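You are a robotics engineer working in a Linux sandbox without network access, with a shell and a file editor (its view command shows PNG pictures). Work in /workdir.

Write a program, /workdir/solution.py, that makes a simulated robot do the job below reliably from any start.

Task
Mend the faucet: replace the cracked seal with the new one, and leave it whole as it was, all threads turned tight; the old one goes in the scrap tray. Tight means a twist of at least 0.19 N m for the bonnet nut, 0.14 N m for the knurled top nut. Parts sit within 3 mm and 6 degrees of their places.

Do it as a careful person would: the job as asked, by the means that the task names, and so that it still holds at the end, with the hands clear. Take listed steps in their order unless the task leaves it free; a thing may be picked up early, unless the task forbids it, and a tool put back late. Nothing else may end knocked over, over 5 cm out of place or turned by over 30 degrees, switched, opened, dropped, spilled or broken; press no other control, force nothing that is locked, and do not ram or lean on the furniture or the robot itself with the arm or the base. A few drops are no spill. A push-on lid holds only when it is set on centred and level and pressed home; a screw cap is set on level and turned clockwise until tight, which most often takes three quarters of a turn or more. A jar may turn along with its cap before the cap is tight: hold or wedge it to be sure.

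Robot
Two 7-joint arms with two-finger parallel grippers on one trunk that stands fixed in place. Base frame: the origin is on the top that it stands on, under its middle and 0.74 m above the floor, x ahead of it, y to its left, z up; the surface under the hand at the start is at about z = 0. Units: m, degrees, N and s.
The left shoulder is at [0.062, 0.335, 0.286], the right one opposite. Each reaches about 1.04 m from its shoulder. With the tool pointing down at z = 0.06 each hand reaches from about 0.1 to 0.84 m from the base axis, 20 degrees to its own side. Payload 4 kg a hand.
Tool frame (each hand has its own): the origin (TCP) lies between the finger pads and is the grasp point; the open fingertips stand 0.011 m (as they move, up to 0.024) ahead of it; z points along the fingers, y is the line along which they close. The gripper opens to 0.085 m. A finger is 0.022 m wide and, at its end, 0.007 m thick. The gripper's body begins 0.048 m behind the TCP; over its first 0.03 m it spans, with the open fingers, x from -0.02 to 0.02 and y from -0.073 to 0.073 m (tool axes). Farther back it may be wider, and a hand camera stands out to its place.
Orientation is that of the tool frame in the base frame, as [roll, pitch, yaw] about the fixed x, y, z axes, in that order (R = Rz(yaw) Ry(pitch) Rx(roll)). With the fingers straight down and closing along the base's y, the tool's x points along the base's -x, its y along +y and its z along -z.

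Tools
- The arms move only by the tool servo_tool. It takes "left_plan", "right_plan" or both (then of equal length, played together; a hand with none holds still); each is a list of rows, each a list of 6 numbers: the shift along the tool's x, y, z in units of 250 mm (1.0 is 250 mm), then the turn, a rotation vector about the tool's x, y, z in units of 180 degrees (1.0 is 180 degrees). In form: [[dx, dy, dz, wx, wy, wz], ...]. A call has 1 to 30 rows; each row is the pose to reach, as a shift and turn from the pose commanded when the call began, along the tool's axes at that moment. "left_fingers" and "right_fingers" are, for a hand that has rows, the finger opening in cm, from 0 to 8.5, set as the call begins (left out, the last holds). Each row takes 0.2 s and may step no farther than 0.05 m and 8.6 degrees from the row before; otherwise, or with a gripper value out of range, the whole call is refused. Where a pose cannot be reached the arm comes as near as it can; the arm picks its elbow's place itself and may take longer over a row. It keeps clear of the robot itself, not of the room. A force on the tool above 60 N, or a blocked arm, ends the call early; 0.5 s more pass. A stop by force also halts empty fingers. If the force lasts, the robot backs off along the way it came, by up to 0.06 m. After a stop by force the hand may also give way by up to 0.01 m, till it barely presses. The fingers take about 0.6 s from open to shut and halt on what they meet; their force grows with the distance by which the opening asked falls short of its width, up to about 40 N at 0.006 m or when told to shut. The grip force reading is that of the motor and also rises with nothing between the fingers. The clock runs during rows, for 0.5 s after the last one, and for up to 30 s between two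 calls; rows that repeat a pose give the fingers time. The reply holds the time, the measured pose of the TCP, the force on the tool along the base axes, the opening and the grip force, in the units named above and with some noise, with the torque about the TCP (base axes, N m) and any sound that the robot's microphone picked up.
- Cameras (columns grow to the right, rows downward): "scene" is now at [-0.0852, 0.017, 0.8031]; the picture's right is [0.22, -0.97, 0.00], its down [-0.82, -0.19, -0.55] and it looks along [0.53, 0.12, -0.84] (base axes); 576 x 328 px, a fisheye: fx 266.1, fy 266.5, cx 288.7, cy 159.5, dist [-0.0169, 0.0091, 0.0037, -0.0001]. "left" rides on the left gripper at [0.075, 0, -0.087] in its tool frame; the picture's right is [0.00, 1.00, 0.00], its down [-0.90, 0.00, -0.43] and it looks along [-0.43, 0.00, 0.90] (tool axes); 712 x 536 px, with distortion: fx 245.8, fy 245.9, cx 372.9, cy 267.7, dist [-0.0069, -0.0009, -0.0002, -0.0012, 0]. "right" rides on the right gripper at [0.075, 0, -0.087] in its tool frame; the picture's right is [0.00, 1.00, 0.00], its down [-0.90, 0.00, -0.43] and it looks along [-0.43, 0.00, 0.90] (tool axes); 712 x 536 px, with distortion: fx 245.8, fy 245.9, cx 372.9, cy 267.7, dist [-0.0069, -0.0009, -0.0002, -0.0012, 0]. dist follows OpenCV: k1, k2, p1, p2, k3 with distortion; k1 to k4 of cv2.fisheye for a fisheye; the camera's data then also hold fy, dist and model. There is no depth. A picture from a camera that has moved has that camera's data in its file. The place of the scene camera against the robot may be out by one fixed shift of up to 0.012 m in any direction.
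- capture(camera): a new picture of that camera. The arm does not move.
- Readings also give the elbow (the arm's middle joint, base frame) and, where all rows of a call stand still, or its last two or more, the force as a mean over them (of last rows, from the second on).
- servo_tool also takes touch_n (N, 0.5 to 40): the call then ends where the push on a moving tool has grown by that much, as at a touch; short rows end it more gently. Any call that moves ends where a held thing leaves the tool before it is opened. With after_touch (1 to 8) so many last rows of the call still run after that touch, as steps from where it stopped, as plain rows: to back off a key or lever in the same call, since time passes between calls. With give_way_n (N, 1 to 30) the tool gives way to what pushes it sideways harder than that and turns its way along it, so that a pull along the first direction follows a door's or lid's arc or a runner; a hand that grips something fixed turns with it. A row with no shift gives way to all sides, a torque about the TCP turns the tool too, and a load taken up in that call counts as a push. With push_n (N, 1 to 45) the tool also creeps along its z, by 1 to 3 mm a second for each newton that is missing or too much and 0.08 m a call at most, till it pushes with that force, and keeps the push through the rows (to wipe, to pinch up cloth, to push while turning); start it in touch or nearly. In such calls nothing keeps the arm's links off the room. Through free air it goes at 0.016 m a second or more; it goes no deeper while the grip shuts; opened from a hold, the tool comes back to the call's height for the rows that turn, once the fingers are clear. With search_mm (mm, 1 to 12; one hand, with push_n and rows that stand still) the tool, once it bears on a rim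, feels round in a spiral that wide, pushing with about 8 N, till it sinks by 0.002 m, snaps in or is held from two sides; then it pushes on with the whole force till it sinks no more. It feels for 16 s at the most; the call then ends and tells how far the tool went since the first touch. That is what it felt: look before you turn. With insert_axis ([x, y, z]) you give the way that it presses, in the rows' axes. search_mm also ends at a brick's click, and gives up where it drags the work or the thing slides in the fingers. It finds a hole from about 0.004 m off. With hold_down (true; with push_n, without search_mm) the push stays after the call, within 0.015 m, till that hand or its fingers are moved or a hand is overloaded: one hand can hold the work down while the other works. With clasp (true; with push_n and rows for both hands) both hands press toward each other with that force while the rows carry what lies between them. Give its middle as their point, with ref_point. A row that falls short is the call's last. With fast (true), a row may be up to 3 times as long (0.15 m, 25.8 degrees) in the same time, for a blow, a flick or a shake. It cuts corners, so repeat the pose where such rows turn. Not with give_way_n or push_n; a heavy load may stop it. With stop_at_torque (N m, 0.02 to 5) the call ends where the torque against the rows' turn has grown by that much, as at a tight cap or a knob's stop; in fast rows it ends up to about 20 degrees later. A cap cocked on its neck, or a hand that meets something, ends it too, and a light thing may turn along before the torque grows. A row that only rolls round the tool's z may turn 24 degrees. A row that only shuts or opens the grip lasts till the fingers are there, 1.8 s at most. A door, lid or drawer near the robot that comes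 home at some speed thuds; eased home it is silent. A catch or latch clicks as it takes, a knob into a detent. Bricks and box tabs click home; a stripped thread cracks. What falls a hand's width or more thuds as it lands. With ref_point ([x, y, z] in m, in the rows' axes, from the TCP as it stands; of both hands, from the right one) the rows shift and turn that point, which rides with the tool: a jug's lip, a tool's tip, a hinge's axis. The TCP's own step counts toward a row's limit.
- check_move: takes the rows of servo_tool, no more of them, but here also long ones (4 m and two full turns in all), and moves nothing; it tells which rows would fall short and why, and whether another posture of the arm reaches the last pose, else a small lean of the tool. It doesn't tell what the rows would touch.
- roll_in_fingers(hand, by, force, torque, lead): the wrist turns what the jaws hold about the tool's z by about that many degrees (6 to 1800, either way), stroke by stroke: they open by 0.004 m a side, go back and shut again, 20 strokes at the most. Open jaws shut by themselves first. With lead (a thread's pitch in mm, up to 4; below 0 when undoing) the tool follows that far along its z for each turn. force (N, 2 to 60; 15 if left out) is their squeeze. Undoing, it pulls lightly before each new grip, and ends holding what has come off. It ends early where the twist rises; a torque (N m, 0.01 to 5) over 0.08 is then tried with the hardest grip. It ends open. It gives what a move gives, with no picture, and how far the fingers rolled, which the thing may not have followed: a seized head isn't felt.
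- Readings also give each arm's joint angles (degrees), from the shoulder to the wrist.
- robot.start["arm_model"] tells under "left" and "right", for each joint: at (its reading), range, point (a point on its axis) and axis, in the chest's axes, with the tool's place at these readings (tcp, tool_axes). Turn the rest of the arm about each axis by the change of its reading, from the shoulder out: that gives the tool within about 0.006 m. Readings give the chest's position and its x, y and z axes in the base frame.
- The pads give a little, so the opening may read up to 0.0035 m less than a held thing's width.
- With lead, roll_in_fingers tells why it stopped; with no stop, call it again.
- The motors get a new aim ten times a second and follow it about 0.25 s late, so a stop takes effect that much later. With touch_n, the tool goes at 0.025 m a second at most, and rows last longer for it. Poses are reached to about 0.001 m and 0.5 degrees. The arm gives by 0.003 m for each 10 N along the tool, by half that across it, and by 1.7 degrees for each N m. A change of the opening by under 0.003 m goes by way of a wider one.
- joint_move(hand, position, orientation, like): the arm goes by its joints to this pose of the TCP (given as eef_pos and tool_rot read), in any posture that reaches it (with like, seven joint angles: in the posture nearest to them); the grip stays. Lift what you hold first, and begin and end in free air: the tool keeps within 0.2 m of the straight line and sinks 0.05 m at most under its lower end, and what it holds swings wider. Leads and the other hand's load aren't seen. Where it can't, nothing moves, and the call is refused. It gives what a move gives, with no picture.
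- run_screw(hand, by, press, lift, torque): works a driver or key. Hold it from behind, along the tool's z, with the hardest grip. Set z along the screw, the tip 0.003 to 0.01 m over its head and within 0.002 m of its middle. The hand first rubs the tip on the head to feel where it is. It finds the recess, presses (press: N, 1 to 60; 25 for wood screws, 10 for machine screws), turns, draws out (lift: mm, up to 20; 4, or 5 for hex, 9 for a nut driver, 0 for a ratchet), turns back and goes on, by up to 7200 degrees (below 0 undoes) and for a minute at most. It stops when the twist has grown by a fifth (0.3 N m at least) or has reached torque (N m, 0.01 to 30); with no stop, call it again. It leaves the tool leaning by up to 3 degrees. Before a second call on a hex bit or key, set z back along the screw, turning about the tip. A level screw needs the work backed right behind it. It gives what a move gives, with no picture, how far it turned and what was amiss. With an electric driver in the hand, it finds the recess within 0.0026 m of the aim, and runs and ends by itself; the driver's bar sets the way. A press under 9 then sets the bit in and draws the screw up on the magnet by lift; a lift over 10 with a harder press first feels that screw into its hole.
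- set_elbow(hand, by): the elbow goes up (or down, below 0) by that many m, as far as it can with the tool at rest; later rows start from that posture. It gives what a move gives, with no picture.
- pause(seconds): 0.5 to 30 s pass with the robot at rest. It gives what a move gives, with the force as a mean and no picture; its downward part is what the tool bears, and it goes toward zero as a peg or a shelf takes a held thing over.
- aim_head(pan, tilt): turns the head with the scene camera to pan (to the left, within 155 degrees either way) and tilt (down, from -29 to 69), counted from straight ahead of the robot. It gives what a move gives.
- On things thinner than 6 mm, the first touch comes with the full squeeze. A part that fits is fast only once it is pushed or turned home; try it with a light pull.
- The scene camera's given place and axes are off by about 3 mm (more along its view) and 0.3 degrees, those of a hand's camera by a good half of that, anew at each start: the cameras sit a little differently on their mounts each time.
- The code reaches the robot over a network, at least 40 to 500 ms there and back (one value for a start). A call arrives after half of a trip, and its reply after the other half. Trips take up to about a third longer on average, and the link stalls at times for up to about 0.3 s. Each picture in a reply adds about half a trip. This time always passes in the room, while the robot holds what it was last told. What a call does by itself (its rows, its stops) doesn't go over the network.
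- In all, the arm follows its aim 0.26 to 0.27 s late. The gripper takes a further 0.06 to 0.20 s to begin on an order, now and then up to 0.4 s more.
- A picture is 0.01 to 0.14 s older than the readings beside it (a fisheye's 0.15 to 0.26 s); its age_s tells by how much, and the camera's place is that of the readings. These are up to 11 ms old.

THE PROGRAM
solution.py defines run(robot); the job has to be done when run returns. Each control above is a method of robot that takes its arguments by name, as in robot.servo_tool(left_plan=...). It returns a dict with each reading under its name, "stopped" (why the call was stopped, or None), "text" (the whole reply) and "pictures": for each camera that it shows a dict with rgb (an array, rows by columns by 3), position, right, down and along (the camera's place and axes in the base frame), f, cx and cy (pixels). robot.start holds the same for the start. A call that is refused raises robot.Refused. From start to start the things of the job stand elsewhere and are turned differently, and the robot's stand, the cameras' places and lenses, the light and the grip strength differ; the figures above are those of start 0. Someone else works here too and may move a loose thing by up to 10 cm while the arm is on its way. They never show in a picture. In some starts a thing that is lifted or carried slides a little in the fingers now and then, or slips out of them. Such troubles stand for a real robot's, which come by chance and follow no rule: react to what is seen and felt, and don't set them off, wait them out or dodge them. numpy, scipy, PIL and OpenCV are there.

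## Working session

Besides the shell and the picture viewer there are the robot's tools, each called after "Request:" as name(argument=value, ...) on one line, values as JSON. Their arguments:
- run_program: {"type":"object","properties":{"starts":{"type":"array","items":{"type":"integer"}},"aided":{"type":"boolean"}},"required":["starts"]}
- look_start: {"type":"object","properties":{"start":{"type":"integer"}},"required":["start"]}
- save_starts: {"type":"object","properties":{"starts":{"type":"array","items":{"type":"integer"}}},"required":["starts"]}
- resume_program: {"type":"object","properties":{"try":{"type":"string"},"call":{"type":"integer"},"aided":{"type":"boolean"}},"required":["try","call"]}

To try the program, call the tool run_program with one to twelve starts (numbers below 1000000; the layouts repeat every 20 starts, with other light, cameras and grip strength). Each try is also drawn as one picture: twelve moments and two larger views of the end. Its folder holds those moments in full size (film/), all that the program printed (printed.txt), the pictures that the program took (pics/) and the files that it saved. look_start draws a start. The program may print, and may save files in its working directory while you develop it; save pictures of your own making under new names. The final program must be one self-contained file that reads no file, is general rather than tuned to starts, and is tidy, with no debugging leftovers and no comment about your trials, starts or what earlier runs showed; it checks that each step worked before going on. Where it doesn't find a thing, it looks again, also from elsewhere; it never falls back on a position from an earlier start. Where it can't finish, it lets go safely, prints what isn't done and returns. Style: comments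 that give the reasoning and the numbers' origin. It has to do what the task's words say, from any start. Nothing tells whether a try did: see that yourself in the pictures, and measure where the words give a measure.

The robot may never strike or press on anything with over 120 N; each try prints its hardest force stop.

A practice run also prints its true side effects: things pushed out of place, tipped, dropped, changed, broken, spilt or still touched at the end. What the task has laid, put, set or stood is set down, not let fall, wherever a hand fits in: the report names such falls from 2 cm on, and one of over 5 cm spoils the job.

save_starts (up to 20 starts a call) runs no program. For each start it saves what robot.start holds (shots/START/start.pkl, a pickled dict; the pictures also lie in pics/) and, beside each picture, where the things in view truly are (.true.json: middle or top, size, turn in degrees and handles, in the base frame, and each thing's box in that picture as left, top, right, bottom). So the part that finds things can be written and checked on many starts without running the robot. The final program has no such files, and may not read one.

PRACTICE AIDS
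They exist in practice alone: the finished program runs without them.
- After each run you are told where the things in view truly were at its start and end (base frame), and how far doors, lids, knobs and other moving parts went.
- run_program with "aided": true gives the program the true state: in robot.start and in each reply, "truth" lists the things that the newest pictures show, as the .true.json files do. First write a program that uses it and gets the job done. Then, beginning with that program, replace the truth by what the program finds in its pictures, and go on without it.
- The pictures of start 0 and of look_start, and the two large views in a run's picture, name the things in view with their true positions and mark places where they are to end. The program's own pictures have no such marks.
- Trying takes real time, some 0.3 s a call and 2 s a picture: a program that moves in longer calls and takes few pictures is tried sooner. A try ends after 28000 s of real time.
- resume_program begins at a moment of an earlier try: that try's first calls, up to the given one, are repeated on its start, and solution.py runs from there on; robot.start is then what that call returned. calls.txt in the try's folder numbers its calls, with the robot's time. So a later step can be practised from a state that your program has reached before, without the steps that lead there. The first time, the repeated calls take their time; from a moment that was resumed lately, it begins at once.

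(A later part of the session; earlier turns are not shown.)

```bash
cd /workdir; cat src/a_core.py src/b_see.py
```

```text
"""Mend the faucet: take it apart, swap the cracked seal for the new one, build it up again.

The left hand does the work. Things are found by fitting their shapes to pictures; the close fits
and the threads go by touch. A part that slips or is moved is looked for and fetched again.
"""
import copy
import itertools
from contextlib import suppress
from dataclasses import dataclass
from functools import cache, cached_property

import cv2
import numpy as np
from scipy import ndimage
from scipy.spatial.transform import Rotation

UP = np.array([0.0, 0.0, 1.0])


class Mishap(Exception):
    """A step has gone wrong, and may work when it is tried again."""


class Trouble(Exception):
    """Something that the program cannot put right."""


# ---------------------------------------------------------------- geometry
# A pose is a pair: a position and a rotation matrix. Angles are in degrees.

def expm(w):
    return Rotation.from_rotvec(w, degrees=True).as_matrix()


def logm(R):
    return Rotation.from_matrix(R).as_rotvec(degrees=True)


def rot_x(angle):
    return expm([angle, 0, 0])


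def rot_y(angle):
    return expm([0, angle, 0])


def rot_z(angle):
    return expm([0, 0, angle])


def compose(a, b):
    return a[0] + a[1] @ b[0], a[1] @ b[1]


def inverse(pose):
    return -pose[1].T @ pose[0], pose[1].T


def placed(points, pose):
    return pose[0] + points @ pose[1].T


def unit(v):
    return v / (np.linalg.norm(v, axis=-1, keepdims=True) + 1e-12)


def wrap(angle):
    return (angle + 180) % 360 - 180


def bearing(v):
    return np.degrees(np.arctan2(v[1], v[0]))


def slant(v):
    """The angle between a unit vector and straight up."""
    return np.degrees(np.arccos(np.clip(v[2], -1, 1)))


def apart(a, b):
    """The distance as seen from above."""
    return np.linalg.norm(a[..., :2] - b[..., :2], axis=-1)


def at_height(p, z):
    return np.array([p[0], p[1], z])


def grid(centre, reach, step):
    ticks = np.arange(-reach, reach + step / 2, step)
    return centre + np.stack([*np.meshgrid(ticks, ticks), np.zeros((len(ticks),) * 2)], -1)


def corners(*sides):
    return np.array(list(itertools.product(*sides)))


def pointing(yaw, tilt=0.0):
    """Tool axes for fingers that point down. The hand's camera looks along `yaw`.
    A tilt swings the fingers toward that yaw and so lowers the camera; below 0 it raises it."""
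    return rot_z(yaw) @ rot_y(-tilt) @ np.diag([-1.0, 1.0, -1.0])


def yaw_of(R):
    return np.degrees(np.arctan2(-R[0, 1], R[1, 1]))


def way_out(R):
    """The way in which open fingers leave a part: as steeply up as the plane of the pads allows."""
    return unit(UP - R[2, 1] * R[:, 1])


def straight(start, p, R=None, step=0.045):
    """Poses in even steps, each within a row's limits (0.05 m, 8.6 degrees)."""
    p0, R0 = start
    R = R0 if R is None else R
    turn = wrap(yaw_of(R) - yaw_of(R0))
    lean = logm(R0.T @ rot_z(-turn) @ R)
    n = int(max(1, np.ceil(np.linalg.norm(p - p0) / step), np.ceil((abs(turn) + np.linalg.norm(lean)) / 8.3)))
    return [(p0 + (p - p0) * t, rot_z(turn * t) @ R0 @ expm(lean * t)) for t in np.arange(1, n + 1) / n]


def rolled(start, angle, step=23.5):
    """Poses that only roll about the tool's z; such a row may turn 24 degrees."""
    n = int(max(1, np.ceil(abs(angle) / step)))
    return [(start[0], start[1] @ rot_z(angle * t)) for t in np.arange(1, n + 1) / n]


# ---------------------------------------------------------------- the arm

# Each move ends about 0.5 mm and 0.15 degrees (one sigma) off its aim.
WOBBLE = np.diag([0.0005 ** 2] * 3 + [0.15 ** 2] * 3)
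LIMBS = (0.421, 0.314)        # upper arm and forearm, in the arm's model
WRIST_BEHIND = 0.31           # from the TCP, in the same model
WRIST_REACH = (0.26, 0.705)   # from the shoulder, with the elbow well inside its range
WRIST_BEND = 105              # its joint ends at 117; the rest is left for drawing back and rising over things
WRIST_ROLL = 165              # either way; any farther, and the arm swings its elbow to make up for it
HIGH = 0.36                   # TCP height at which the hand clears all that stands on the table
CARRY = 0.19                  # TCP height at which the hand and a small part clear the faucet's top (0.137)


def tip_ahead(width):
    """How far the fingertips stand ahead of the TCP. They ride on links of 57 mm,
    which gives the stated 11 mm when open and 24 mm when nearly shut."""
    return np.sqrt(0.0571 ** 2 - (width / 2 - 0.005) ** 2) - 0.0321


@cache
def hand_points(opening, width):
    """Points all over a hand that shuts from `opening` to `width`, in the tool frame, from its stated measures."""
    half, points = opening / 2, []
    boxes = [(0.009, (-0.011, 0.011), (half, half + 0.007), (-0.02, tip_ahead(width))),   # pad
             (0.012, (-0.018, 0.018), (half, half + 0.03), (-0.048, -0.022)),             # its links
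             (0.009, (-0.022, 0.022), (0, 0.073), (-0.055, -0.048)),                      # palm
             (0.015, (0.045, 0.105), (0, 0.045), (-0.12, -0.075)),                        # camera
             (0.025, (-0.045, 0.045), (0, 0.055), (-0.3, -0.085))]                        # wrist
    for step, *box in boxes:
        points.append(corners(*[np.linspace(low, high, int(np.ceil((high - low) / step)) + 1) for low, high in box]))
    points = np.vstack(points)
    return np.vstack([points, points * [1, -1, 1]])


def hand_outlines(width):
    """The convex pieces of the hand that its own camera sees, in the tool frame."""
    half, tip = width / 2, tip_ahead(width)
    pad = np.vstack([corners((-0.012, 0.012), (half, half + 0.009), (tip - 0.04, tip + 0.001)),
                     corners((-0.012, 0.012), [half + 0.022], [tip - 0.022])])
    links = np.vstack([corners((-0.02, 0.02), (half - 0.002, half + 0.026), [tip - 0.038]),
                       corners((-0.02, 0.02), (0.005, 0.07), [-0.065])])
    palm = corners((-0.025, 0.025), (-0.045, 0.045), (-0.065, -0.049))
    return [palm, pad, links, pad * [1, -1, 1], links * [1, -1, 1]]


class Arm:
    """Moves one hand to poses given in the base frame.

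    servo_tool counts rows from the commanded pose, which is not reported. It is carried
    along here as `aim`, and a Kalman filter ties it to the readings whenever the hand is free.
    """

    def __init__(self, robot, side):
        self.robot, self.side = robot, side
        start = robot.start
        self.shoulder = start["chest position"] + np.array(start["chest axes"]).T @ start["arm_model"][side]["point"][1]
        self.note(start)
        self.aim, self.doubt = (self.pos, self.rot), WOBBLE.copy()
        self.hold, self.stuck = None, False

    def note(self, reply):
        def reading(name):
            return np.array(reply[f"{self.side}_{name}"], float)
        self.pos, self.force, self.torque = reading("eef_pos"), reading("wrist_force"), reading("torque")
        self.rot = Rotation.from_euler("xyz", reading("tool_rot"), degrees=True).as_matrix()
        self.width, self.time = float(reading("width")), reply["time_s"]
        self.last_joint = reading("joint angles")[6] * np.sign(self.shoulder[1])  # the right arm reads mirrored

    def rows(self, poses):
        p0, R0 = self.aim
        return np.array([[*R0.T @ (p - p0) / 0.25, *logm(R0.T @ R) / 180] for p, R in poses])

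    def follow_aim(self, poses, stop, bound):
        """Works out the commanded pose after a call."""
        p, R = poses[-1]
        shift = p - self.aim[0]
        if stop and "row's line" in stop and np.linalg.norm(shift) > 1e-4:
            # After a touch the command stays on the path, as far along as the tool got.
            along = unit(shift)
            p, R = min(poses, key=lambda pose: np.linalg.norm(pose[0] - self.pos))
            p = p + along * ((self.pos - p) @ along)
            self.doubt[:3, :3] += np.outer(along, along) * 0.001 ** 2
        elif stop:
            p, R, self.doubt = self.pos, self.rot, WOBBLE.copy()
        else:
            spread = np.eye(6)
            spread[:3, 3:] = -np.cross(np.eye(3), np.radians(shift))
            self.doubt = spread @ self.doubt @ spread.T + WOBBLE * (0.02 + np.linalg.norm(shift))
            if not bound and np.linalg.norm(self.force) < 3.2:  # the spout weighs 2 N
                error = np.r_[self.pos - p, logm(self.rot @ R.T)]
                if np.linalg.norm(error[:3]) > 0.003 or np.linalg.norm(error[3:]) > 1:
                    self.doubt += 4 * np.diag(error ** 2)
                gain = self.doubt @ np.linalg.inv(self.doubt + WOBBLE)
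                fix, self.doubt = gain @ error, self.doubt - gain @ self.doubt
                p, R = p + fix[:3], expm(fix[3:]) @ R
        self.aim = (p, R)

    def play(self, poses, fingers=None, rest=1, bound=False, **guards):
        """Runs the poses, then `rest` still rows, and says whether one of the guards ended them early.
        `bound` says that the hand holds something fixed, which pulls it off its aim."""
        poses = poses + poses[-1:] * rest
        poses, later = poses[:30], poses[30:]
        opening = {} if fingers is None else {f"{self.side}_fingers": round(100 * fingers, 2)}
        reply = self.robot.servo_tool(**{f"{self.side}_plan": self.rows(poses).tolist()}, **opening, **guards)
        self.note(reply)
        self.stuck = "out of reach" in reply["text"]
        stop = reply["stopped"] or ("the pose is out of reach" if self.stuck else "")
        self.follow_aim(poses, stop, bound or bool(later))
        if self.hold and self.width < self.hold.width - 0.004:
            self.hold.part.lose(self.pos, fell=True)
            self.hold = None
            raise Mishap("it has slipped out of the fingers")
        if stop and not guards or "left the tool" in stop:
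            raise Mishap(stop)
        return bool(stop) or bool(later) and self.play(later, None, 0, bound, **guards)

    def move(self, p, R=None, step=0.045, **options):
        return self.play(straight(self.aim, p, R, step), **options)

    def rise(self, z, **options):
        return self.move(at_height(self.aim[0], z), **options)

    def grip(self, opening):
        self.play([self.aim], opening, rest=0, bound=True)

    def winding_at(self, p, R):
        """How far the wrist is rolled from its middle in this pose; with the elbow up, its last joint's angle."""
        return wrap(180 - yaw_of(R) + bearing(p - self.shoulder))

    def winding(self):
        return self.last_joint + wrap(self.winding_at(*self.aim) - self.last_joint)

    def yaw_for(self, p, winding):
        return 180 + bearing(p - self.shoulder) - winding

    def drawn_in(self, p, fingers=-UP):
        """The point nearest to p, at its height, where the hand can stand with its fingers pointing this way."""
        wrist = p - WRIST_BEHIND * fingers - self.shoulder
        outward = at_height(wrist, 0)
        least, most = np.sqrt(np.maximum(0, np.square(WRIST_REACH) - wrist[2] ** 2)) + [0.001, -0.001]
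        return p - outward + unit(outward) * np.clip(np.linalg.norm(outward), least, most)

    def route(self, p, R):
        """Poses that lead from carrying height to this one. For a large turn the hand stands upright,
        swings along with the arm, and rolls at the goal, the way round that keeps the wrist within its range."""
        start = p0, R0 = at_height(self.aim[0], max(self.aim[0][2], CARRY)), self.aim[1]
        turn = wrap(yaw_of(R) - yaw_of(R0))
        swing = wrap(bearing(p - self.shoulder) - bearing(p0 - self.shoulder))
        lean = max(slant(-R0[:, 2]), slant(-R[:, 2]))
        if abs(self.winding() + swing - turn) < 180 and abs(turn) < (100 if lean < 30 else 45):
            return straight(start, p, R)
        poses = straight(start, self.drawn_in(p0), pointing(yaw_of(R0)))
        poses += straight(poses[-1], self.drawn_in(p), pointing(yaw_of(R0) + swing))
        poses += rolled(poses[-1], self.winding_at(p, R) - self.winding())
        return poses + straight(poses[-1], p, R)

    def suits_wrist(self, p, fingers):
        """Whether the wrist is in reach and not bent too far, with the elbow up."""
        wrist, (upper, fore) = p - WRIST_BEHIND * fingers - self.shoulder, LIMBS
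        span = np.linalg.norm(wrist)
        if not WRIST_REACH[0] < span < WRIST_REACH[1]:
            return False
        dip = np.degrees(np.arccos((span ** 2 + fore ** 2 - upper ** 2) / (2 * span * fore)))
        forearm = expm(dip * unit(np.cross(UP, wrist))) @ wrist / span
        return forearm @ fingers > np.cos(np.radians(WRIST_BEND))

    def spans(self, p, R):
        """A quick guess whether the arm gets to this pose, and to the one at carrying height over it."""
        above = at_height(p, max(p[2], CARRY))
        return abs(self.winding_at(p, R)) < WRIST_ROLL and all(self.suits_wrist(q, R[:, 2]) for q in (above, p))

    def reaches(self, p, R):
        above = at_height(p, max(p[2], CARRY))
        rows = self.rows(self.route(above, R)[::3][:28] + [(above, R), (p, R)])
        for before, turn in zip(rows[:, 3:], rows[1:, 3:]):
            # check_move takes a rotation vector as it stands, so one that passes 180 degrees has to go on growing.
            turn[:] = min(turn, turn - 2 * unit(turn), key=lambda w: np.linalg.norm(w - before))
        return "fall short" not in self.robot.check_move(**{f"{self.side}_plan": rows.tolist()})["text"]

    def travel(self, p, R, **options):
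        if self.aim[0][2] < CARRY - 0.003:
            self.rise(CARRY)
        self.play(self.route(p, R), **options)

    def relax(self):
        """Stands the hand upright, high over the table, and leads the joints to their plainest posture: elbow up,
        nothing twisted. Left to itself, the shoulder may have wound up to its stop while the wrist rolled to and fro."""
        p = self.drawn_in(at_height(self.aim[0], max(self.aim[0][2], HIGH)))
        R = pointing(self.yaw_for(p, 0))
        for move, *goal in ((self.rise, p[2]), (self.travel, p, R)):
            with suppress(Mishap):  # a leaning or wound-up arm goes as far as it can
                move(*goal)
        plain = [-np.sign(self.shoulder[1]) * bearing(p - self.shoulder), 20, 0, 80, 0, 80, 0]
        angles = Rotation.from_matrix(R).as_euler("xyz", degrees=True)
        self.note(self.robot.joint_move(hand=self.side, position=p.tolist(), orientation=angles.tolist(), like=plain))
        self.aim, self.doubt = (self.pos, self.rot), WOBBLE.copy()


# ---------------------------------------------------------------- pictures

# Colours as (log red/green, log blue/green), counted from the table's: that cancels light and colour cast.
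TINTS = {"table": (0, 0), "wood": (0.38, -0.19), "red": (0.95, -0.05), "yellow": (0.28, -0.66),
         "blue": (-0.22, 0.62), "grey": (0.14, 0.15)}
# Greys are told apart by their brightness, as the log of its ratio to the table's.
SHADES = {"light": (-0.35, 9), "dark": (-9, 0.1)}


def sample(image, pixels):
    """The image's values at these (column, row) pairs, interpolated; 0 outside."""
    flat = pixels.reshape(-1, 2)
    padded = np.zeros((len(flat) // 1024 + 1, 1024, 2), np.float32)
    padded.reshape(-1, 2)[:len(flat)] = flat
    values = cv2.remap(image, padded, None, cv2.INTER_LINEAR).reshape(-1, *image.shape[2:])
    return values[:len(flat)].reshape(pixels.shape[:-1] + image.shape[2:])


class Picture:
    """A picture, its camera, and how much each pixel looks like each material."""

    def __init__(self, shot, ground, hidden=()):
        """`ground` are points of which a good part lie on the bare table; `hidden` are outlines to leave out."""
        self.position = np.array(shot["position"])
        self.axes = np.array([shot["right"], shot["down"], shot["along"]])
        self.focal = np.array([shot["f"], shot["fy"]])
        self.centre = np.array([shot["cx"], shot["cy"]]) - 0.5  # counted from the first pixel's middle, not its corner
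        self.lens, self.fisheye = np.array(shot["dist"]), shot["model"] == "fisheye"
        self.usable = np.ones(shot["rgb"].shape[:2], np.float32)
        self.usable = self.without(hidden).usable
        # The 6 grey levels keep the noise of dark pixels from showing as colour.
        red, green, blue = np.log(cv2.GaussianBlur(shot["rgb"].astype(np.float32), (0, 0), 0.6) + 6).transpose(2, 0, 1)
        self.colour = np.dstack([red - green, blue - green, green])
        self.colour -= self.table_colour(ground)
        distances = np.array([np.hypot(self.colour[..., 0] - u, self.colour[..., 1] - v) for u, v in TINTS.values()])
        odds = np.exp((distances.min(0) - distances) / 0.04)
        self.looks = dict(zip(TINTS, odds / odds.sum(0)))
        for name, (low, high) in SHADES.items():
            inside = np.minimum(self.colour[..., 2] - low, high - self.colour[..., 2])
            self.looks[name] = self.looks["grey"] * np.clip(inside / 0.3 + 0.5, 0, 1)

    def table_colour(self, ground):
        """The table is the greenest thing in the room."""
        seen = self.at(self.colour, ground)[self.shows(ground)]
        if not len(seen):
            raise Mishap("the picture shows no table")
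        greenness = -seen[:, :2].sum(1)
        first = np.median(seen[greenness >= np.percentile(greenness, 75)], 0)
        off = np.linalg.norm((seen - first)[:, :2], axis=1)
        return np.median(seen[off <= off.min() + 0.08], 0)

    def project(self, points):
        x, y, z = np.moveaxis((points - self.position) @ self.axes.T, -1, 0)
        x, y, k = x / np.maximum(z, 0.01), y / np.maximum(z, 0.01), self.lens
        if self.fisheye:
            angle = np.arctan(np.hypot(x, y) + 1e-9)
            scale = angle * np.polyval([*k[::-1], 1], angle ** 2) / np.tan(angle)
            return np.stack([x * scale, y * scale], -1) * self.focal + self.centre
        r2 = np.minimum(x * x + y * y, 5)  # beyond the picture's corners the polynomial would fold back
        scale = 1 + r2 * (k[0] + r2 * (k[1] + r2 * k[4])) + 2 * (k[2] * y + k[3] * x)
        return np.stack([x * scale + k[3] * r2, y * scale + k[2] * r2], -1) * self.focal + self.centre

    def at(self, image, points):
        return sample(image, self.project(points))

    def shows(self, points):
        return self.at(self.usable, points) > 0.99

    def shows_bare(self, points):
        """The table's tint varies by 0.03 from place to place, and shadows only darken it."""
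        colour = self.at(self.colour, points)
        return self.shows(points) & (np.hypot(colour[..., 0], colour[..., 1]) < 0.085) & (colour[..., 2] < 0.5)

    def without(self, outlines):
        """This picture, less what lies within the convex outline of each set of points, and a pixel round it."""
        rest = copy.copy(self)
        rest.usable = self.usable.copy()
        for points in outlines:
            if ((points - self.position) @ self.axes[2]).min() > 0.005:
                hull = cv2.convexHull(self.project(points).round().astype(np.int32))
                cv2.polylines(cv2.fillConvexPoly(rest.usable, hull, 0), [hull], True, 0, 2)
        return rest


# ---------------------------------------------------------------- shapes, and where they fit a picture
# A mesh is a stack of rings of points, in m; the functions that make them take mm.

def lathe(profile, facets=24):
    """A turned part from its (radius, height), counted anticlockwise round its section."""
    angles = (np.arange(facets) + 0.5) * 2 * np.pi / facets
    return np.array([[(r * np.cos(a), r * np.sin(a), z) for a in angles] for r, z in profile]) / 1000


def sleeve(outer, inner, height):
    return lathe([(inner, 0), (outer, 0), (outer, height), (inner, height), (inner, 0), (outer, 0)])


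def block(length, width, height):
    return lathe([(0, 0), (1, 0), (1, height), (0, height)], 4) * [length / 2 ** 0.5, width / 2 ** 0.5, 1]


def pipe(path, radius):
    """A pipe along these (x, z), shut at its far end."""
    path = np.array([(x, 0, z) for x, z in path]) / 1000
    circle = lathe([(radius, 0)], 12)[0]
    rings = [p + np.outer(circle[:, 0], np.cross([0, 1, 0], along)) + circle * [0, 1, 0]
             for p, along in zip(path, unit(np.gradient(path, axis=0)))]
    return np.array(rings + [np.tile(path[-1], (len(circle), 1))])


@dataclass
class Mark:
    """A spot on a part's top (side 1) or underside (-1), which tells the two apart:
    it is darker or less green than the points beside it or, if `dark` is False, it is not."""
    side: int
    spot: tuple
    beside: np.ndarray
    dark: bool = True

    def match(self, picture, feet, turns):
        """For each pose: up to 1 if the picture shows a dark spot where it should, down to -1 if it differs."""
        points = feet[:, None] + np.einsum("nij,kj->nki", turns, np.vstack([np.divide(self.spot, 1000), self.beside]))
        brightness = picture.at(picture.colour, points) @ [-1, -1, 1]
        darkness = np.clip((brightness[:, 1:].min(1) - brightness[:, 0]) / 0.5, 0, 1)
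        in_view = picture.shows(points).all(1) & (self.side * (unit(picture.position - feet) * turns[:, :, 2]).sum(1) > 0.6)
        return in_view * (2 * darkness - 1 if self.dark else -darkness)


def bore(side, z, radius, dark=True):
    return Mark(side, (0, 0, z), lathe([(radius, z)], 6)[0], dark)


class Shape:
    """A thing's look and marks, and points on the edges of its meshes with the normals of the faces that meet there."""

    def __init__(self, look, *meshes, marks=()):
        edges, rows = [], []
        for rings in meshes:
            turned = np.roll(rings, -1, 1)
            faces = unit(np.cross(turned[1:] - rings[:-1], rings[1:] - turned[:-1]))
            edges.append(np.stack([rings[:-1], rings[1:], faces, np.roll(faces, 1, 1)], 2).reshape(-1, 4, 3))
            edges.append(np.stack([rings[1:-1], turned[1:-1], faces[:-1], faces[1:]], 2).reshape(-1, 4, 3))
        for a, b, one, other in np.vstack(edges):
            n = int(np.ceil(np.linalg.norm(b - a) / 0.007))
            if one @ other < 0.999:
                rows += [(a + (b - a) * (k + 0.5) / n, (b - a) / n, one, other) for k in range(n)]
        self.points, self.runs, self.one, self.other = np.moveaxis(np.array(rows), 1, 0)
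        self.look, self.marks, self.middle = look, marks, self.points.mean(0)
        self.slices = [pair.reshape(-1, 3) for rings in meshes for pair in np.stack([rings[:-1], rings[1:]], 1)]
        self.sharp = (self.one * self.other).sum(1) < 0.8

    def match(self, picture, feet, turns, span):
        """For each pose: (agreement, length), summed over its outline and over the sharp edges within it.

        Pixels `span` to either side of an edge should differ, and along the outline the inner one
        should have the thing's look and the outer one not. Each of the two counts up to 1.
        Hidden edges count as blank for a sixth of their length, so that a mere glimpse cannot score high.
        """
        eyes = np.einsum("nij,ni->nj", turns, picture.position - feet)
        faced = [eyes @ normals.T > (normals * self.points).sum(1) for normals in (self.one, self.other)]
        pose, edge = np.nonzero((faced[0] != faced[1]) | (faced[0] & self.sharp))
        outline = faced[0][pose, edge] != faced[1][pose, edge]
        sight = eyes[pose] - self.points[edge]
        across = np.cross(self.runs[edge], unit(sight))
        length = np.linalg.norm(across, axis=1)
        outward = np.sign((across * (self.one + self.other)[edge]).sum(1))
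        across *= (outward * span * np.linalg.norm(sight, axis=1) / picture.focal[0] / (length + 1e-9))[:, None]
        sides = np.stack([self.points[edge] - across, self.points[edge] + across])
        pixels = picture.project(feet[pose] + np.einsum("nij,snj->sni", turns[pose], sides))
        colours, looks = sample(picture.colour, pixels), sample(picture.looks[self.look], pixels)
        contrast = np.linalg.norm((colours[0] - colours[1]) * [2, 2, 1], axis=1)
        agreement = contrast / (contrast + 0.3) + outline * (looks[0] - looks[1])
        shown = sample(picture.usable, pixels).min(0) > 0.99
        sums = [np.bincount(2 * pose + outline, length * each, 2 * len(feet)) for each in (agreement * shown, np.maximum(shown, 1 / 6))]
        return np.reshape(sums, (2, -1, 2))

    def scores(self, pictures, feet, turns, span):
        """Inner edges are fainter than the outline, so they get a mean of their own; else a pose would gain by hiding them."""
        found = []
        for k in range(0, len(feet), 500):
            poses = feet[k:k + 500], turns[k:k + 500]
            agreement, length = np.mean([self.match(p, *poses, span) for p in pictures], 0)
            marks = sum(mark.match(p, *poses) for mark in self.marks for p in pictures) / len(pictures)
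            found.append(agreement / (length + 0.002) @ [0.4, 0.6] + 0.12 * marks)
        return np.concatenate(found)

    def fit(self, pictures, poses, spread, spans=(4, 4, 2.5, 2.5, 1.5, 1.5, 1, 1, 1, 1)):
        """(score, pose) of the best fit near these poses, by a random search that narrows from round to round.
        `spread` is its first width along and about the base's axes."""
        random = np.random.default_rng(0)
        feet, turns = np.reshape(poses[0], (-1, 3)), np.reshape(poses[1], (-1, 3, 3))
        for k, span in enumerate(spans):
            best = np.argsort(-self.scores(pictures, feet, turns, span))[:max(32 >> k // 2, 3)]
            chosen = np.resize(best, 256)
            steps = random.normal(size=(256, 6)) * spread * 0.72 ** k
            steps[:len(best)] = 0
            middles = feet[chosen] + turns[chosen] @ self.middle + steps[:, :3]
            turns = expm(steps[:, 3:]) @ turns[chosen]
            feet = middles - turns @ self.middle
        scores = self.scores(pictures, feet, turns, spans[-1])
        return scores.max(), (feet[scores.argmax()], turns[scores.argmax()])
```

```bash
cd /workdir; cat src/c_bench.py src/d_eyes.py
```

```text
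# ---------------------------------------------------------------- the faucet and its parts
# The measures come from the hand camera's pictures and from touch.

LEAN = 38.0          # of the hand at a low part: lets the palm pass the stem, and keeps the camera off the table
MOST_LEAN = 77.0     # any more, and the wrist comes too close to the table
THREAD_TURNS = 6     # both nuts
RING_RESTS = ((0, 0), (0, 90))  # flat or on edge: a ring is the same both ways up
POST = [(0.03, 0.009), (0.019, 0.075), (0.012, 0.083), (0.005, 0.128)]  # (radius, top): flange, body, cartridge, stem
BOARD = Shape("wood", block(220, 90, 6))
BOARD_MIDDLE, BOARD_TOP = -0.04, 0.006   # counted from the post along the spout
TABS = (-0.161, 0.081)                   # that hold the board down
PEG, PEG_TOP = -0.11, 0.039
TRAY = Shape("yellow", block(118, 98, 26))
TRAY_INSIDE, TRAY_TOP, TRAY_FLOOR = np.array([0.055, 0.045]), 0.026, 0.004
HANDLE_GRIP = np.array([0.04, 0.0, 0.009])      # from the lever's foot to its handle, which is 12 mm square
TUBE = [(24, 17), (36, 20), (47, 24), (59, 29.5), (84, 44), (112, 60), (124, 64), (137, 61), (146, 51), (148, 41), (149, 35)]
TUBE_GRIP = np.array([0.052, 0.0, 0.026])       # from the spout's foot to the tube, near its centre of mass
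TUBE_SLOPE = 24.0
# The spout's turn on the peg, best first: clear of post, tray and the leaning hand.
SPOUT_PARKED = (-85, -75, -95, -60, 85, 95, 60)
SAG_ON_POST, SAG_ON_PEG = 2.0, 17.5             # its weight tips it as far as the play allows
FOOT_ON_PEG = np.array([-0.0033, 0.0, 0.0128])  # from the peg's place, as it hangs there


@dataclass(eq=False)
class Grasp:
    """Where the hand stands in a part's own frame, and how far it opens to get there."""
    pose: tuple
    opening: float
    width: float


@dataclass(eq=False)
class Hold(Grasp):
    """A grasp as it has turned out; its opening is enough to let go."""
    part: "Part"
    kind: Grasp


@dataclass(eq=False)
class Part:
    """A part of the faucet. Its frame has the origin at its foot, the middle of its underside, and z along its hole."""
    name: str
    shape: Shape
    width: float               # between the pads
    height: float
    seat: float                # height of the foot when it sits on the faucet
    entry: float               # height of the foot where its hole has to find a close fit
    bite: float = 0.002        # how far above the foot the pads end
    tilt: float = 0.0          # of the hand, which has to lean where the post would meet its palm
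    turn: float = None         # where its x points on the faucet, counted from the spout; None if it is round
    rests: tuple = RING_RESTS  # the ways in which it can lie, upright first, as turns about its x and y
    touch: float = 6.0         # N with which it is pushed on; more would shift it in the fingers
    pitch: float = 0.0         # of its thread
    least_twist: float = 0.0   # N m that the task asks for
    on_post: bool = True
    pose: tuple = None         # while it is loose and its place is known
    lost_at: np.ndarray = None
    fell: bool = False         # since it was last set down
    missed: tuple = ()         # plans with which the fingers did not get it

    def lose(self, near, fell=False):
        self.on_post, self.pose, self.lost_at = False, None, at_height(near, 0)
        self.fell |= fell

    def rest_turns(self):
        return np.array([rot_y(y) @ rot_x(x) for x, y in self.rests])

    def standing(self, spot, turn):
        """Its pose when it is turned this way and its lowest point is level with `spot`."""
        return spot - UP * (self.shape.points @ turn[2]).min(), turn

    def rim_grasp(self, yaw, tilt):
        """The pads' lowest corner lies on the part's axis, just above its foot."""
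        R = pointing(yaw, tilt)
        lowest = [0.011 * np.sign(tilt), 0, tip_ahead(self.width)]
        return Grasp((self.bite * UP - R @ lowest, R), self.width + 0.016, self.width)

    def tube_grasp(self, yaw, tilt, roll=0):
        """The pads end 18 mm past the tube's middle. A rolled hand opens less, for its lower finger's sake."""
        R = expm(roll * rot_y(-TUBE_SLOPE)[:, 0]) @ pointing(yaw, tilt)
        return Grasp((TUBE_GRIP - R[:, 2] * (tip_ahead(self.width) - 0.018), R), self.width + (0.01 if roll else 0.02), self.width)

    @cached_property
    def work_grasps(self):
        """Those with which it can be taken off the post and put on, best first."""
        if self.name == "spout":
            # Best, the hand leans over the tube. Close to the shoulder the arm cannot fold that far.
            return [self.tube_grasp(0, -25), self.tube_grasp(180, -10), self.tube_grasp(180, 0)]
        return [self.rim_grasp(yaw, self.tilt) for yaw in ((0,) if self.turn is None else (180, 0))]

    @cached_property
    def other_grasps(self):
        """Those that serve to move or turn it when it lies badly."""
        if self.name == "spout":
            rolls = [0] + [side * roll for roll in (25, 45, 55, 65, 80, 100, 120, 140, 160) for side in (1, -1)]
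            stances = ((0, 0), (0, -25), (0, 20), (0, -40), (180, -10), (180, -35))
            return [self.tube_grasp(yaw, tilt, roll) for roll in rolls for yaw, tilt in stances]
        yaws = (0,) if self.turn is None else (180, 0)
        upright = [self.rim_grasp(yaw, tilt) for tilt in (0, -25, LEAN, -45, -55) for yaw in yaws]
        # Upside down, the hand leans as far as it can, since it can only right the part by leaning the other way.
        middle = self.height / 2 * UP
        ways = [(middle, rot_x(180), self.width, tilt) for tilt in (45, LEAN, -60, -45, -25, 0)]
        if self.name == "lever":
            ways += [(middle, rot_x(side), self.height, tilt) for tilt in (0, -25, 25, -45) for side in (90, -90)]
            # Gripped askew, the square handle turns between the pads, or stays at up to 17 mm.
            sides = sorted(range(0, 360, 30), key=lambda side: side % 90 > 0)
            ways += [(HANDLE_GRIP, rot_x(side), 0.0135, tilt) for side in sides for tilt in (0, -25, -45)]
        else:
            ways += [(middle, rot_y(way * angle), self.width, 0) for angle in (70, 90, 110) for way in (1, -1)]
            ways += [(middle, rot_x(side), self.height, 0) for side in (90, -90)]
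        over = []
        for (point, turn, width, tilt), yaw in itertools.product(ways, yaws):
            over.append(Grasp(compose((point - turn @ middle, turn), self.rim_grasp(yaw, tilt).pose), width + 0.018, width))
        return sorted(upright + over, key=lambda grasp: not self.can_right(grasp))

    def righted(self, grasp):
        """The turn nearest to upright in which this grasp can bring it to within 8 mm of the table."""
        back, hand = -grasp.pose[1][:, 2], placed(hand_points(grasp.width + 0.009, grasp.width), grasp.pose)
        upright = self.rest_turns()[0]
        hinge = unit(np.cross(upright @ (back + 0.001 * grasp.pose[1][:, 0]), UP))  # if any would do, the one that raises the camera
        turns = [expm(tip * hinge) @ upright for tip in range(0, 181, 3)]
        return next((turn for turn in turns if slant(turn @ back) < MOST_LEAN
                     and (hand @ turn[2]).min() > (self.shape.points @ turn[2]).min() - 0.008), turns[-1])

    def can_right(self, grasp):
        """Let go at less than 80 degrees, it falls upright or onto its side. A handle or tube must not be stood on its end."""
        turn = self.righted(grasp)
        return slant(turn[:, 2]) < 80 and (self.turn is None or abs(turn[2, 0]) < 0.5)


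def make_parts():
    """In the order in which they come off. A deep hole is drawn as a short bevel, since its wall is mostly hidden."""
    any_way = RING_RESTS + ((0, 180),)
    nut = Shape("dark", lathe([(2.5, 0.8), (3.5, 0), (11.8, 0), (11.8, 17), (0, 17)]), marks=[bore(-1, 0, 7.5), bore(1, 17, 7.5, False)])
    # The lever has a square hole, and a red and blue tag on top of its handle.
    tag = [Mark(side, (63, 0, z), corners((0.044, 0.05), [0], [z / 1000]), side > 0) for side, z in ((1, 15), (-1, 4))]
    lever = Shape("light", lathe([(0, 0), (14.5, 0), (14.5, 15), (12.5, 17), (0, 17)]), block(60, 11, 10) + [0.044, 0, 0.0045],
                  marks=tag + [bore(1, 17, 9.5), bore(-1, 0, 9.5)])
    dome = Shape("light", lathe([(17, 0.8), (18, 0), (23.5, 0), (23.5, 10), (18.5, 17), (8, 17), (7, 16.2)]), marks=[bore(1, 17, 13)])
    bonnet = Shape("yellow", lathe([(18, 0.8), (19, 0), (25, 0), (25, 20), (16.5, 20), (16.5, 28), (8, 28), (7, 27.2)]), marks=[bore(1, 28, 12)])
    spout = Shape("light", sleeve(24, 18.7, 34), pipe(TUBE, 9.3))
    parts = [
        Part("top nut", nut, 0.024, 0.017, 0.120, 0.128, 0.0023, rests=any_way, touch=4, pitch=0.001, least_twist=0.14),
        Part("lever", lever, 0.023, 0.017, 0.103, 0.115, turn=90, rests=((0, 0), (90, 0), (-90, 0), (180, 0))),
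        Part("dome", dome, 0.048, 0.017, 0.086, 0.093, rests=any_way),
        Part("bonnet nut", bonnet, 0.05, 0.028, 0.0645, 0.076, 0.004, rests=any_way, touch=4, pitch=0.0015, least_twist=0.19),
        Part("glide ring", Shape("light", sleeve(23.5, 18.5, 11)), 0.047, 0.011, 0.053, 0.075, 0.003, LEAN),
        Part("spout", spout, 0.0187, 0.034, 0.019, 0.075, turn=0, rests=((0, 15), (90, 5), (-90, 5), (180, -14.5)), touch=3.5),
        Part("cracked seal", Shape("dark", sleeve(24, 18.5, 10)), 0.048, 0.010, 0.009, 0.075, tilt=LEAN),
        Part("new seal", Shape("red", sleeve(24, 18.5, 10)), 0.048, 0.010, 0.009, 0.075, tilt=LEAN, on_post=False),
    ]
    return {part.name: part for part in parts}


# ---------------------------------------------------------------- the table
# Obstacles are upright cylinders: rows of (x, y, radius, height).

PILLAR = 0.003  # radius of those that stand for the points of a part
ROBOT = np.array([(0, 0, 0.07, 1), (0.06, 0.33, 0.07, 1), (0.06, -0.33, 0.07, 1)])  # its trunk and the arms' feet


def posts(a, b, radius, height):
    n = int(np.linalg.norm(b - a) / max(radius, 0.008)) + 2
    return np.array([(*p[:2], radius, height) for p in np.linspace(a, b, n)])


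def pillars(points):
    return np.insert(points[::3], 2, PILLAR, axis=1)


def clearance(points, obstacles, most=0.03, under=False):
    """The least gap between these points and the obstacles, up to `most`: beside them, above them or, if allowed, under a part."""
    low, high = points.min(0) - most, points.max(0) + most
    o = obstacles[((obstacles[:, :2] + obstacles[:, 2:3] > low[:2]) & (obstacles[:, :2] - obstacles[:, 2:3] < high[:2])).all(1)]
    points = points[points[:, 2] < o[:, 3].max(initial=0) + most].astype(np.float32)
    o = o.astype(np.float32)
    beside = np.hypot(points[:, None, 0] - o[:, 0], points[:, None, 1] - o[:, 1]) - o[:, 2]
    above = points[:, None, 2] - o[:, 3]
    if under:
        above = np.where(np.isclose(o[:, 2], PILLAR), abs(above) - PILLAR, above)
    gaps = np.maximum(beside, above).min(1, initial=most)
    return float(gaps.min(initial=most) - 0.0003 * (gaps < 0).sum())  # thin pillars: only their number tells a graze from a hit


class Bench:
    """What is known of the table and the things on it."""

    def __init__(self):
        self.parts = make_parts()
        self.axis = self.heading = None   # the faucet's post, and where the spout points
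        self.tray = None                  # its pose
        self.outline = None               # of the table top
        self.others = ROBOT               # obstacles that are no part of the job
        self.shunned = []                 # spots that turned out not to be free

    def place(self, ahead, aside=0.0, z=0.0):
        """A point counted from the post: ahead along the spout, aside along the lever."""
        return self.axis + rot_z(self.heading) @ [ahead, aside, z]

    def seat(self, part):
        sag = SAG_ON_POST if part.name == "spout" else 0
        return self.place(0, 0, part.seat), rot_z(self.heading + (part.turn or 0)) @ rot_y(sag)

    def on_peg(self, heading):
        return self.place(PEG) + rot_z(heading) @ FOOT_ON_PEG, rot_z(heading) @ rot_y(SAG_ON_PEG)

    def in_tray(self, points, margin=0.0):
        return (abs(placed(points, inverse(self.tray))[..., :2]) < TRAY_INSIDE + margin).all(-1)

    def on_board(self, points, margin=0.0):
        local = (points - self.place(BOARD_MIDDLE)) @ rot_z(self.heading)
        return (abs(local[..., :2]) < BOARD.points[:, :2].max(0) + margin).all(-1)

    def floor(self, points, margin=0.0):
        return np.where(self.on_board(points, margin), BOARD_TOP, TRAY_FLOOR * self.in_tray(points))

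    def from_edge(self, points):
        """How far these points lie within the table's outline."""
        sides = unit(np.roll(self.outline, -1, 0) - self.outline)
        offsets = points[..., None, :2] - self.outline
        return (sides[:, 0] * offsets[..., 1] - sides[:, 1] * offsets[..., 0]).min(-1)

    def is_open(self, points, margin=0.0):
        """Whether these points are on the table and off all that is no part of the job."""
        good = self.from_edge(points) > margin
        for x, y, radius, _ in self.others:
            good &= np.hypot(points[..., 0] - x, points[..., 1] - y) > radius + margin
        return good

    def bodies(self, without=None):
        """The parts whose place is known, each with its pose."""
        return [(part, self.seat(part) if part.on_post else part.pose)
                for part in self.parts.values() if part is not without and (part.on_post or part.pose)]

    def outlines(self, without=None, with_post=True):
        """Known things that hide a part in a picture, or could be taken for it."""
        found = [placed(points, pose) for part, pose in self.bodies(without) if with_post or not part.on_post for points in part.shape.slices]
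        found += [placed(block(26, 26, 6).reshape(-1, 3), (self.place(x), rot_z(self.heading))) for x in TABS]
        if without and without.shape.look == TRAY.look:
            found.append(placed(TRAY.points, self.tray))
        found += [self.axis + lathe([(1000 * r, 0), (1000 * r, 1000 * top)]).reshape(-1, 3) for r, top in POST[0 if with_post else -1:]]
        return found + [corners((x - r, x + r), (y - r, y + r), (0, min(top, 0.27))) for x, y, r, top in self.others]

    def obstacles(self, without=None, foot=None):
        """All that the hand has to keep off, less the part it is after and what that part, with its foot there, sits on."""
        at_post, at_peg = (foot is not None and apart(foot, self.place(x)) < 0.015 for x in (0, PEG))
        found = [self.others, [(*self.place(x)[:2], 0.014, 0.006) for x in TABS]]
        found.append([(*self.axis[:2], *level) for level in POST[-1 if at_post else 0:]])
        if not at_peg:
            found.append([(*self.place(PEG)[:2], 0.014, PEG_TOP)])
        for part, pose in self.bodies(without):
            points = placed(part.shape.points, pose)
            found.append(pillars(points[apart(points, self.axis) > 0.03] if part.on_post and at_post else points))
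        rim = placed(np.array([(1, 1, 0), (1, -1, 0), (-1, -1, 0), (-1, 1, 0)]) * [*TRAY_INSIDE + 0.002, 0], self.tray)
        found += [posts(a, b, 0.004, TRAY_TOP) for a, b in zip(rim, np.roll(rim, 1, 0))]
        return np.vstack(found)

    def can_lean(self, part, pose):
        """Whether the part could lean like this: clear of the floor, and against something. The spout props itself."""
        points = placed(part.shape.points, pose)
        floor = self.floor(points)
        propped = part.name == "spout" or np.ptp(floor) > 0 or clearance(points, self.obstacles(part)) < 0.004
        return propped and (points[:, 2] - floor).min() > -0.004

    def taken(self, part):
        """Where this part must not be stood: on other things, or where the spout and the leaning hand need room."""
        spout, seal = self.parts["spout"], self.parts["new seal"]
        found = [self.obstacles(part), [(*self.tray[0][:2], 0.08, 1)], posts(self.axis, self.place(0, -0.14), 0.04, 1)]
        found += [posts(self.place(TABS[0], aside), self.place(TABS[1], aside), 0.016, 1) for aside in (-0.03, 0.03)]
        if part is not spout:
            found += [pillars(placed(spout.shape.points, pose)) for pose in (self.seat(spout), self.on_peg(self.heading + SPOUT_PARKED[0]))]
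        found += [[(*spot[:2], 0.03, 1)] for spot in self.shunned]
        if seal.pose and part is not seal:
            found.append([(*seal.pose[0][:2], 0.045, 1)])
        return np.vstack(found) * [1, 1, 1, 0] + [0, 0, 0, 1]

    def has_room(self, points, taken):
        return clearance(points[::4], taken) > 0.02 and self.from_edge(points).min() > 0.04

    def is_put_by(self, part):
        """Whether a loose part is out of the way: on a free spot, or on the peg."""
        if part.name == "spout" and apart(part.pose[0], self.place(PEG)) < 0.01:
            return True
        return self.has_room(placed(part.shape.points, part.pose), self.taken(part))

    def free_spots(self, part, shoulder):
        """Places on the table with room round them, nearest to the faucet first."""
        spots = grid(self.axis, 0.36, 0.015).reshape(-1, 3)
        taken = self.taken(part)
        gap = np.min([apart(spots, thing) - thing[2] for thing in taken], 0)
        from_others = np.min([apart(spots, thing) - thing[2] for thing in self.others], 0)
        inside = self.from_edge(spots)
        good = (gap > part.width / 2 + 0.028) & (inside > 0.07)
        cost = apart(spots, self.axis) + np.maximum(0, 0.13 - inside) + 2 * np.maximum(0, 0.16 - from_others)
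        cost += 3 * np.maximum(0, abs(apart(spots, shoulder) - 0.47) - 0.12)  # where the hand can lean any way
        return spots[good][np.argsort(cost[good])]


# ---------------------------------------------------------------- finding things

SEEN = 0.5    # a shape in its true place scores 0.55 to 1.3
# How widely a fit first searches, along and about the base's axes.
LYING = np.array([0.004, 0.004, 0, 0, 0, 10])
CAUGHT = np.array([0.001, 0.001, 0.002, 0, 0, 3])
ANY_WAY = np.array([0.005, 0.005, 0.005, 12, 12, 12])
WIDE = (6, 6, 4, 4, 2.5, 2.5, 1.5, 1.5, 1, 1, 1, 1)  # spans in pixels, for a search that may start far off


class Eyes:
    """Takes pictures, and enters what they show in the bench."""

    def __init__(self, robot, arm, bench):
        self.robot, self.arm, self.bench = robot, arm, bench
        self.mount_error = np.zeros(3)  # of the hand's camera, in its own axes
        self.random = np.random.default_rng(0)

    def look(self):
        """The hand camera's picture, without the hand."""
        arm = self.arm
        shot = self.robot.capture(camera=arm.side)["pictures"][arm.side]
        hand = [placed(points, (arm.pos, arm.rot)) for points in hand_outlines(arm.width)]
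        picture = Picture(shot, grid(at_height(arm.pos, 0), 0.25, 0.005), hand)
        picture.position += self.mount_error @ picture.axes
        return picture

    def spots(self, pictures, look, near, reach, top):
        """Points over the open table, up to `top`, on whose look the pictures agree."""
        cells = grid(near, reach, 0.004)
        points = (cells[self.bench.is_open(cells)] + np.arange(0.004, top, 0.007)[:, None, None] * UP).reshape(-1, 3)
        votes = sum(p.shows(points) * np.where(p.at(p.looks[look], points) > 0.4, 1, -1) for p in pictures)
        return points[votes >= min(2, votes.max(initial=0))] if len(points) else near[None]

    def guesses(self, shape, spots, turns=np.eye(3)[None], count=2500):
        """Poses on the table, turned one of these ways and then about the vertical, that put some point of the shape on a spot."""
        lowest, chosen = (turns[:, 2] @ shape.points.T).min(1), self.random.integers(len(turns), size=8 * count)
        turns = expm(np.outer(self.random.uniform(0, 360, len(chosen)), UP)) @ turns[chosen]
        feet = self.random.choice(spots, len(chosen)) - np.einsum("nij,nj->ni", turns, self.random.choice(shape.points, len(chosen)))
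        closest = np.argsort(abs(feet[:, 2] + lowest[chosen]))[:count]
        feet[:, 2] = -lowest[chosen]
        return feet[closest], turns[closest]

    # ------------------------------------------------------------ the room

    def overview(self, pan):
        """The head's picture, from which the table's outline is taken: the largest stretch of its colour."""
        self.arm.note(self.robot.aim_head(pan=pan, tilt=64))
        ahead = rot_z(pan)[:, 0]
        scene = Picture(self.robot.capture(camera="scene")["pictures"]["scene"], grid(0.35 * ahead, 0.3, 0.01))
        cells = grid(0.5 * ahead, 0.75, 0.006)
        labels, count = ndimage.label(ndimage.binary_opening(scene.shows_bare(cells), iterations=3))
        if not count:
            raise Mishap("the head's picture shows no table")
        table = cells[labels == np.bincount(labels[labels > 0]).argmax()]
        self.bench.outline = cv2.convexHull(table[:, :2].astype(np.float32))[:, 0]
        return scene

    def find_board(self, pictures, near, reach):
        score, pose = BOARD.fit(pictures, self.guesses(BOARD, self.spots(pictures, BOARD.look, near, reach, BOARD_TOP), count=5000), LYING)
        if score < SEEN:
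            raise Mishap("the faucet's board is not in the picture")
        return pose

    def place_faucet(self, pictures, board):
        """The board is the same both ways round; the spout tells at which end the post stands."""
        bench, spout = self.bench, self.bench.parts["spout"]

        def try_heading(heading):
            bench.heading, bench.axis = heading, at_height(board[0], 0) - BOARD_MIDDLE * rot_z(heading)[:, 0]
            return spout.shape.fit(pictures, bench.seat(spout), np.array([0.002, 0.002, 0.002, 0, 0, 2]), (4, 2.5, 1.5))[0]
        try_heading(max((bearing(board[1][:, 0]) + turn for turn in (0, 180)), key=try_heading))

    def calibrate(self, pictures, board):
        """The board's true pose, from views all round. The camera's mounting error turns with the hand,
        so it cancels in their mean, and is what remains in each."""
        fits = [BOARD.fit([p], board, np.array([0.003, 0.003, 0.002, 0, 0, 1]))[1] for p in pictures]
        middle = at_height(np.mean([foot for foot, _ in fits], 0), 0)
        self.mount_error = np.mean([p.axes @ (middle - foot) for p, (foot, _) in zip(pictures, fits)], 0)
        for picture in pictures:
            picture.position += self.mount_error @ picture.axes
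        return middle, rot_z(bearing(sum(turn[:, 0] for _, turn in fits)))

    def find_tray(self, pictures, near, reach):
        """Says whether it is seen. The bonnet nut and the post are yellow too, so they are left out."""
        pictures = [p.without(self.bench.outlines(self.bench.parts["cracked seal"])) for p in pictures]
        spots = self.spots(pictures, TRAY.look, near, reach, TRAY_TOP)
        starts = [self.guesses(TRAY, spots, count=5000)] + [self.bench.tray] * bool(self.bench.tray)
        score, pose = max((TRAY.fit(pictures, poses, LYING) for poses in starts), key=lambda fit: fit[0])
        if score > SEEN:
            self.bench.tray = pose
        return score > SEEN

    def map_others(self, pictures):
        """Where no picture shows the bare table, and nothing of the job explains that, something else stands.
        Its height is not measured: it is taken to rise as steeply as a folded card stands, to 0.27 m."""
        bench = self.bench
        cells = grid(at_height(bench.outline.mean(0), 0), 0.75, 0.012)
        covered = ~np.any([p.shows_bare(cells) for p in pictures], 0) & (bench.from_edge(cells) > 0.012)
        covered &= ~bench.on_board(cells, 0.03) & ~bench.in_tray(cells, 0.03)
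        covered = ndimage.binary_opening(covered, np.ones((4, 4)))  # wider than a seal's rim or the spout's tube
        heights = np.minimum(0.27, 0.02 + 2 * 0.012 * ndimage.distance_transform_edt(covered))
        bench.others = np.vstack([ROBOT, np.c_[cells[covered][:, :2], np.full(covered.sum(), 0.012), heights[covered]]])

    # ------------------------------------------------------------ loose parts

    def fits(self, part, pictures, ways, spread, askew):
        """The best fit for each of these sets of poses, and the best leaning one, from near these and from `askew`.
        That has more freedom to fit by chance, so it has to score clearly higher."""
        fits = [part.shape.fit(pictures, poses, spread) for poses in ways]
        feet, turns = (np.repeat(each, 400, 0) for each in zip(*[pose for _, pose in fits]))
        leaning = expm(self.random.normal(0, 15, (len(feet), 3))) @ turns
        feet = feet + (turns - leaning) @ part.shape.middle + self.random.normal(0, 0.003, feet.shape)
        score, pose = part.shape.fit(pictures, (np.vstack([feet, askew[0]]), np.vstack([leaning, askew[1]])), ANY_WAY, WIDE)
        return fits + [(score - 0.06, pose)] * all(pose[1][2] @ turn[2] < np.cos(np.radians(6)) for _, (_, turn) in fits)

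    def find(self, part, pictures, near, reach):
        """(score, pose) of a part that may lie or lean anywhere near, or may have fallen onto the post or the peg."""
        bench, shape = self.bench, part.shape
        off_post = [p.without(bench.outlines(part)) for p in pictures]
        spots = self.spots(off_post, shape.look, near, reach, 0.015 + np.ptp(shape.points, axis=0).max())
        ways = [self.guesses(shape, spots, turn[None]) for turn in part.rest_turns()]
        askew = self.guesses(shape, spots, Rotation.random(2000, self.random).as_matrix(), 5000)
        for feet, turns in ways + [askew]:
            feet[:, 2] += bench.floor(feet + turns[:, :, 2] * part.height / 2)
        fits = self.fits(part, off_post, ways, LYING, askew)
        fits = fits[:len(ways)] + [fit for fit in fits[len(ways):] if bench.can_lean(part, fit[1])]
        headings = [0] if part.turn is None else range(0, 360, 5)
        caught = [[(bench.place(0, 0, z), rot_z(heading)) for z in np.arange(part.seat, POST[-1][1], 0.003) for heading in headings]]
        if part.name == "spout":
            caught.append([bench.on_peg(heading) for heading in headings])
        for poses in caught:
            lowest, poses = poses[0][0], tuple(map(np.array, zip(*poses)))
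            if part.lost_at is not None and max(apart(part.lost_at, lowest), apart(near, lowest)) < 0.14:
                on_post = [p.without(bench.outlines(part, with_post=False)) for p in pictures]
                for score, (foot, turn) in self.fits(part, on_post, [poses], CAUGHT, poses):
                    if foot[2] > lowest[2] - 0.006:
                        fits.append((score, (at_height(foot, max(foot[2], lowest[2])), turn)))

        def discounted(score, pose):
            """A likeness counts for less where the fingers have found it false, above all among the post's many rims."""
            misses = sum(apart(pose[0], plan.pose[0]) < 0.01 and pose[1][2] @ plan.pose[1][2] > 0.85 for plan in part.missed)
            return score - misses * (0.2 if apart(pose[0], bench.axis) < 0.01 else 0.1), pose
        return max(itertools.starmap(discounted, fits), key=lambda fit: fit[0])

    def confirm(self, part):
        """Looks whether the part still lies where it was, and gives the shift that leads to its true place."""
        picture = self.look().without(self.bench.outlines(part))
        spread = np.array([0.003, 0.003, 0, 0, 0, 0 if part.turn is None else 2])
        score, pose = part.shape.fit([picture], part.pose, spread, (4, 2.5, 1.5, 1.5, 1, 1, 1))
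        off = apart(pose[0], part.pose[0])
        if score < 0.7 * SEEN or off > 0.008:  # a single view, in which the fingers hide much, scores lower
            raise Mishap("it is not where it was")
        if off < 0.0025:
            # Picture and memory agree, and each is good to a millimetre, so their mean is better than either.
            pose = (pose[0] + part.pose[0]) / 2, part.pose[1] @ expm(logm(part.pose[1].T @ pose[1]) / 2)
        return compose(pose, inverse(part.pose))

    def slide(self, part, pose):
        """How far below this pose a held part hangs."""
        drops = np.arange(-0.006, 0.02, 0.0005)
        feet, turns = pose[0] - np.outer(drops, UP), np.array([pose[1]] * len(drops))
        return drops[part.shape.scores([self.look()], feet, turns, 2.5).argmax()]

    def is_bare(self, points, hidden):
        """Whether the table is free under these points."""
        picture, ground = self.look().without([hidden]), points * [1, 1, 0]
        ground = np.vstack([ground, (ground + ground.mean(0)) / 2])
        return np.mean(picture.shows(ground) & ~picture.shows_bare(ground)) < 0.15
```

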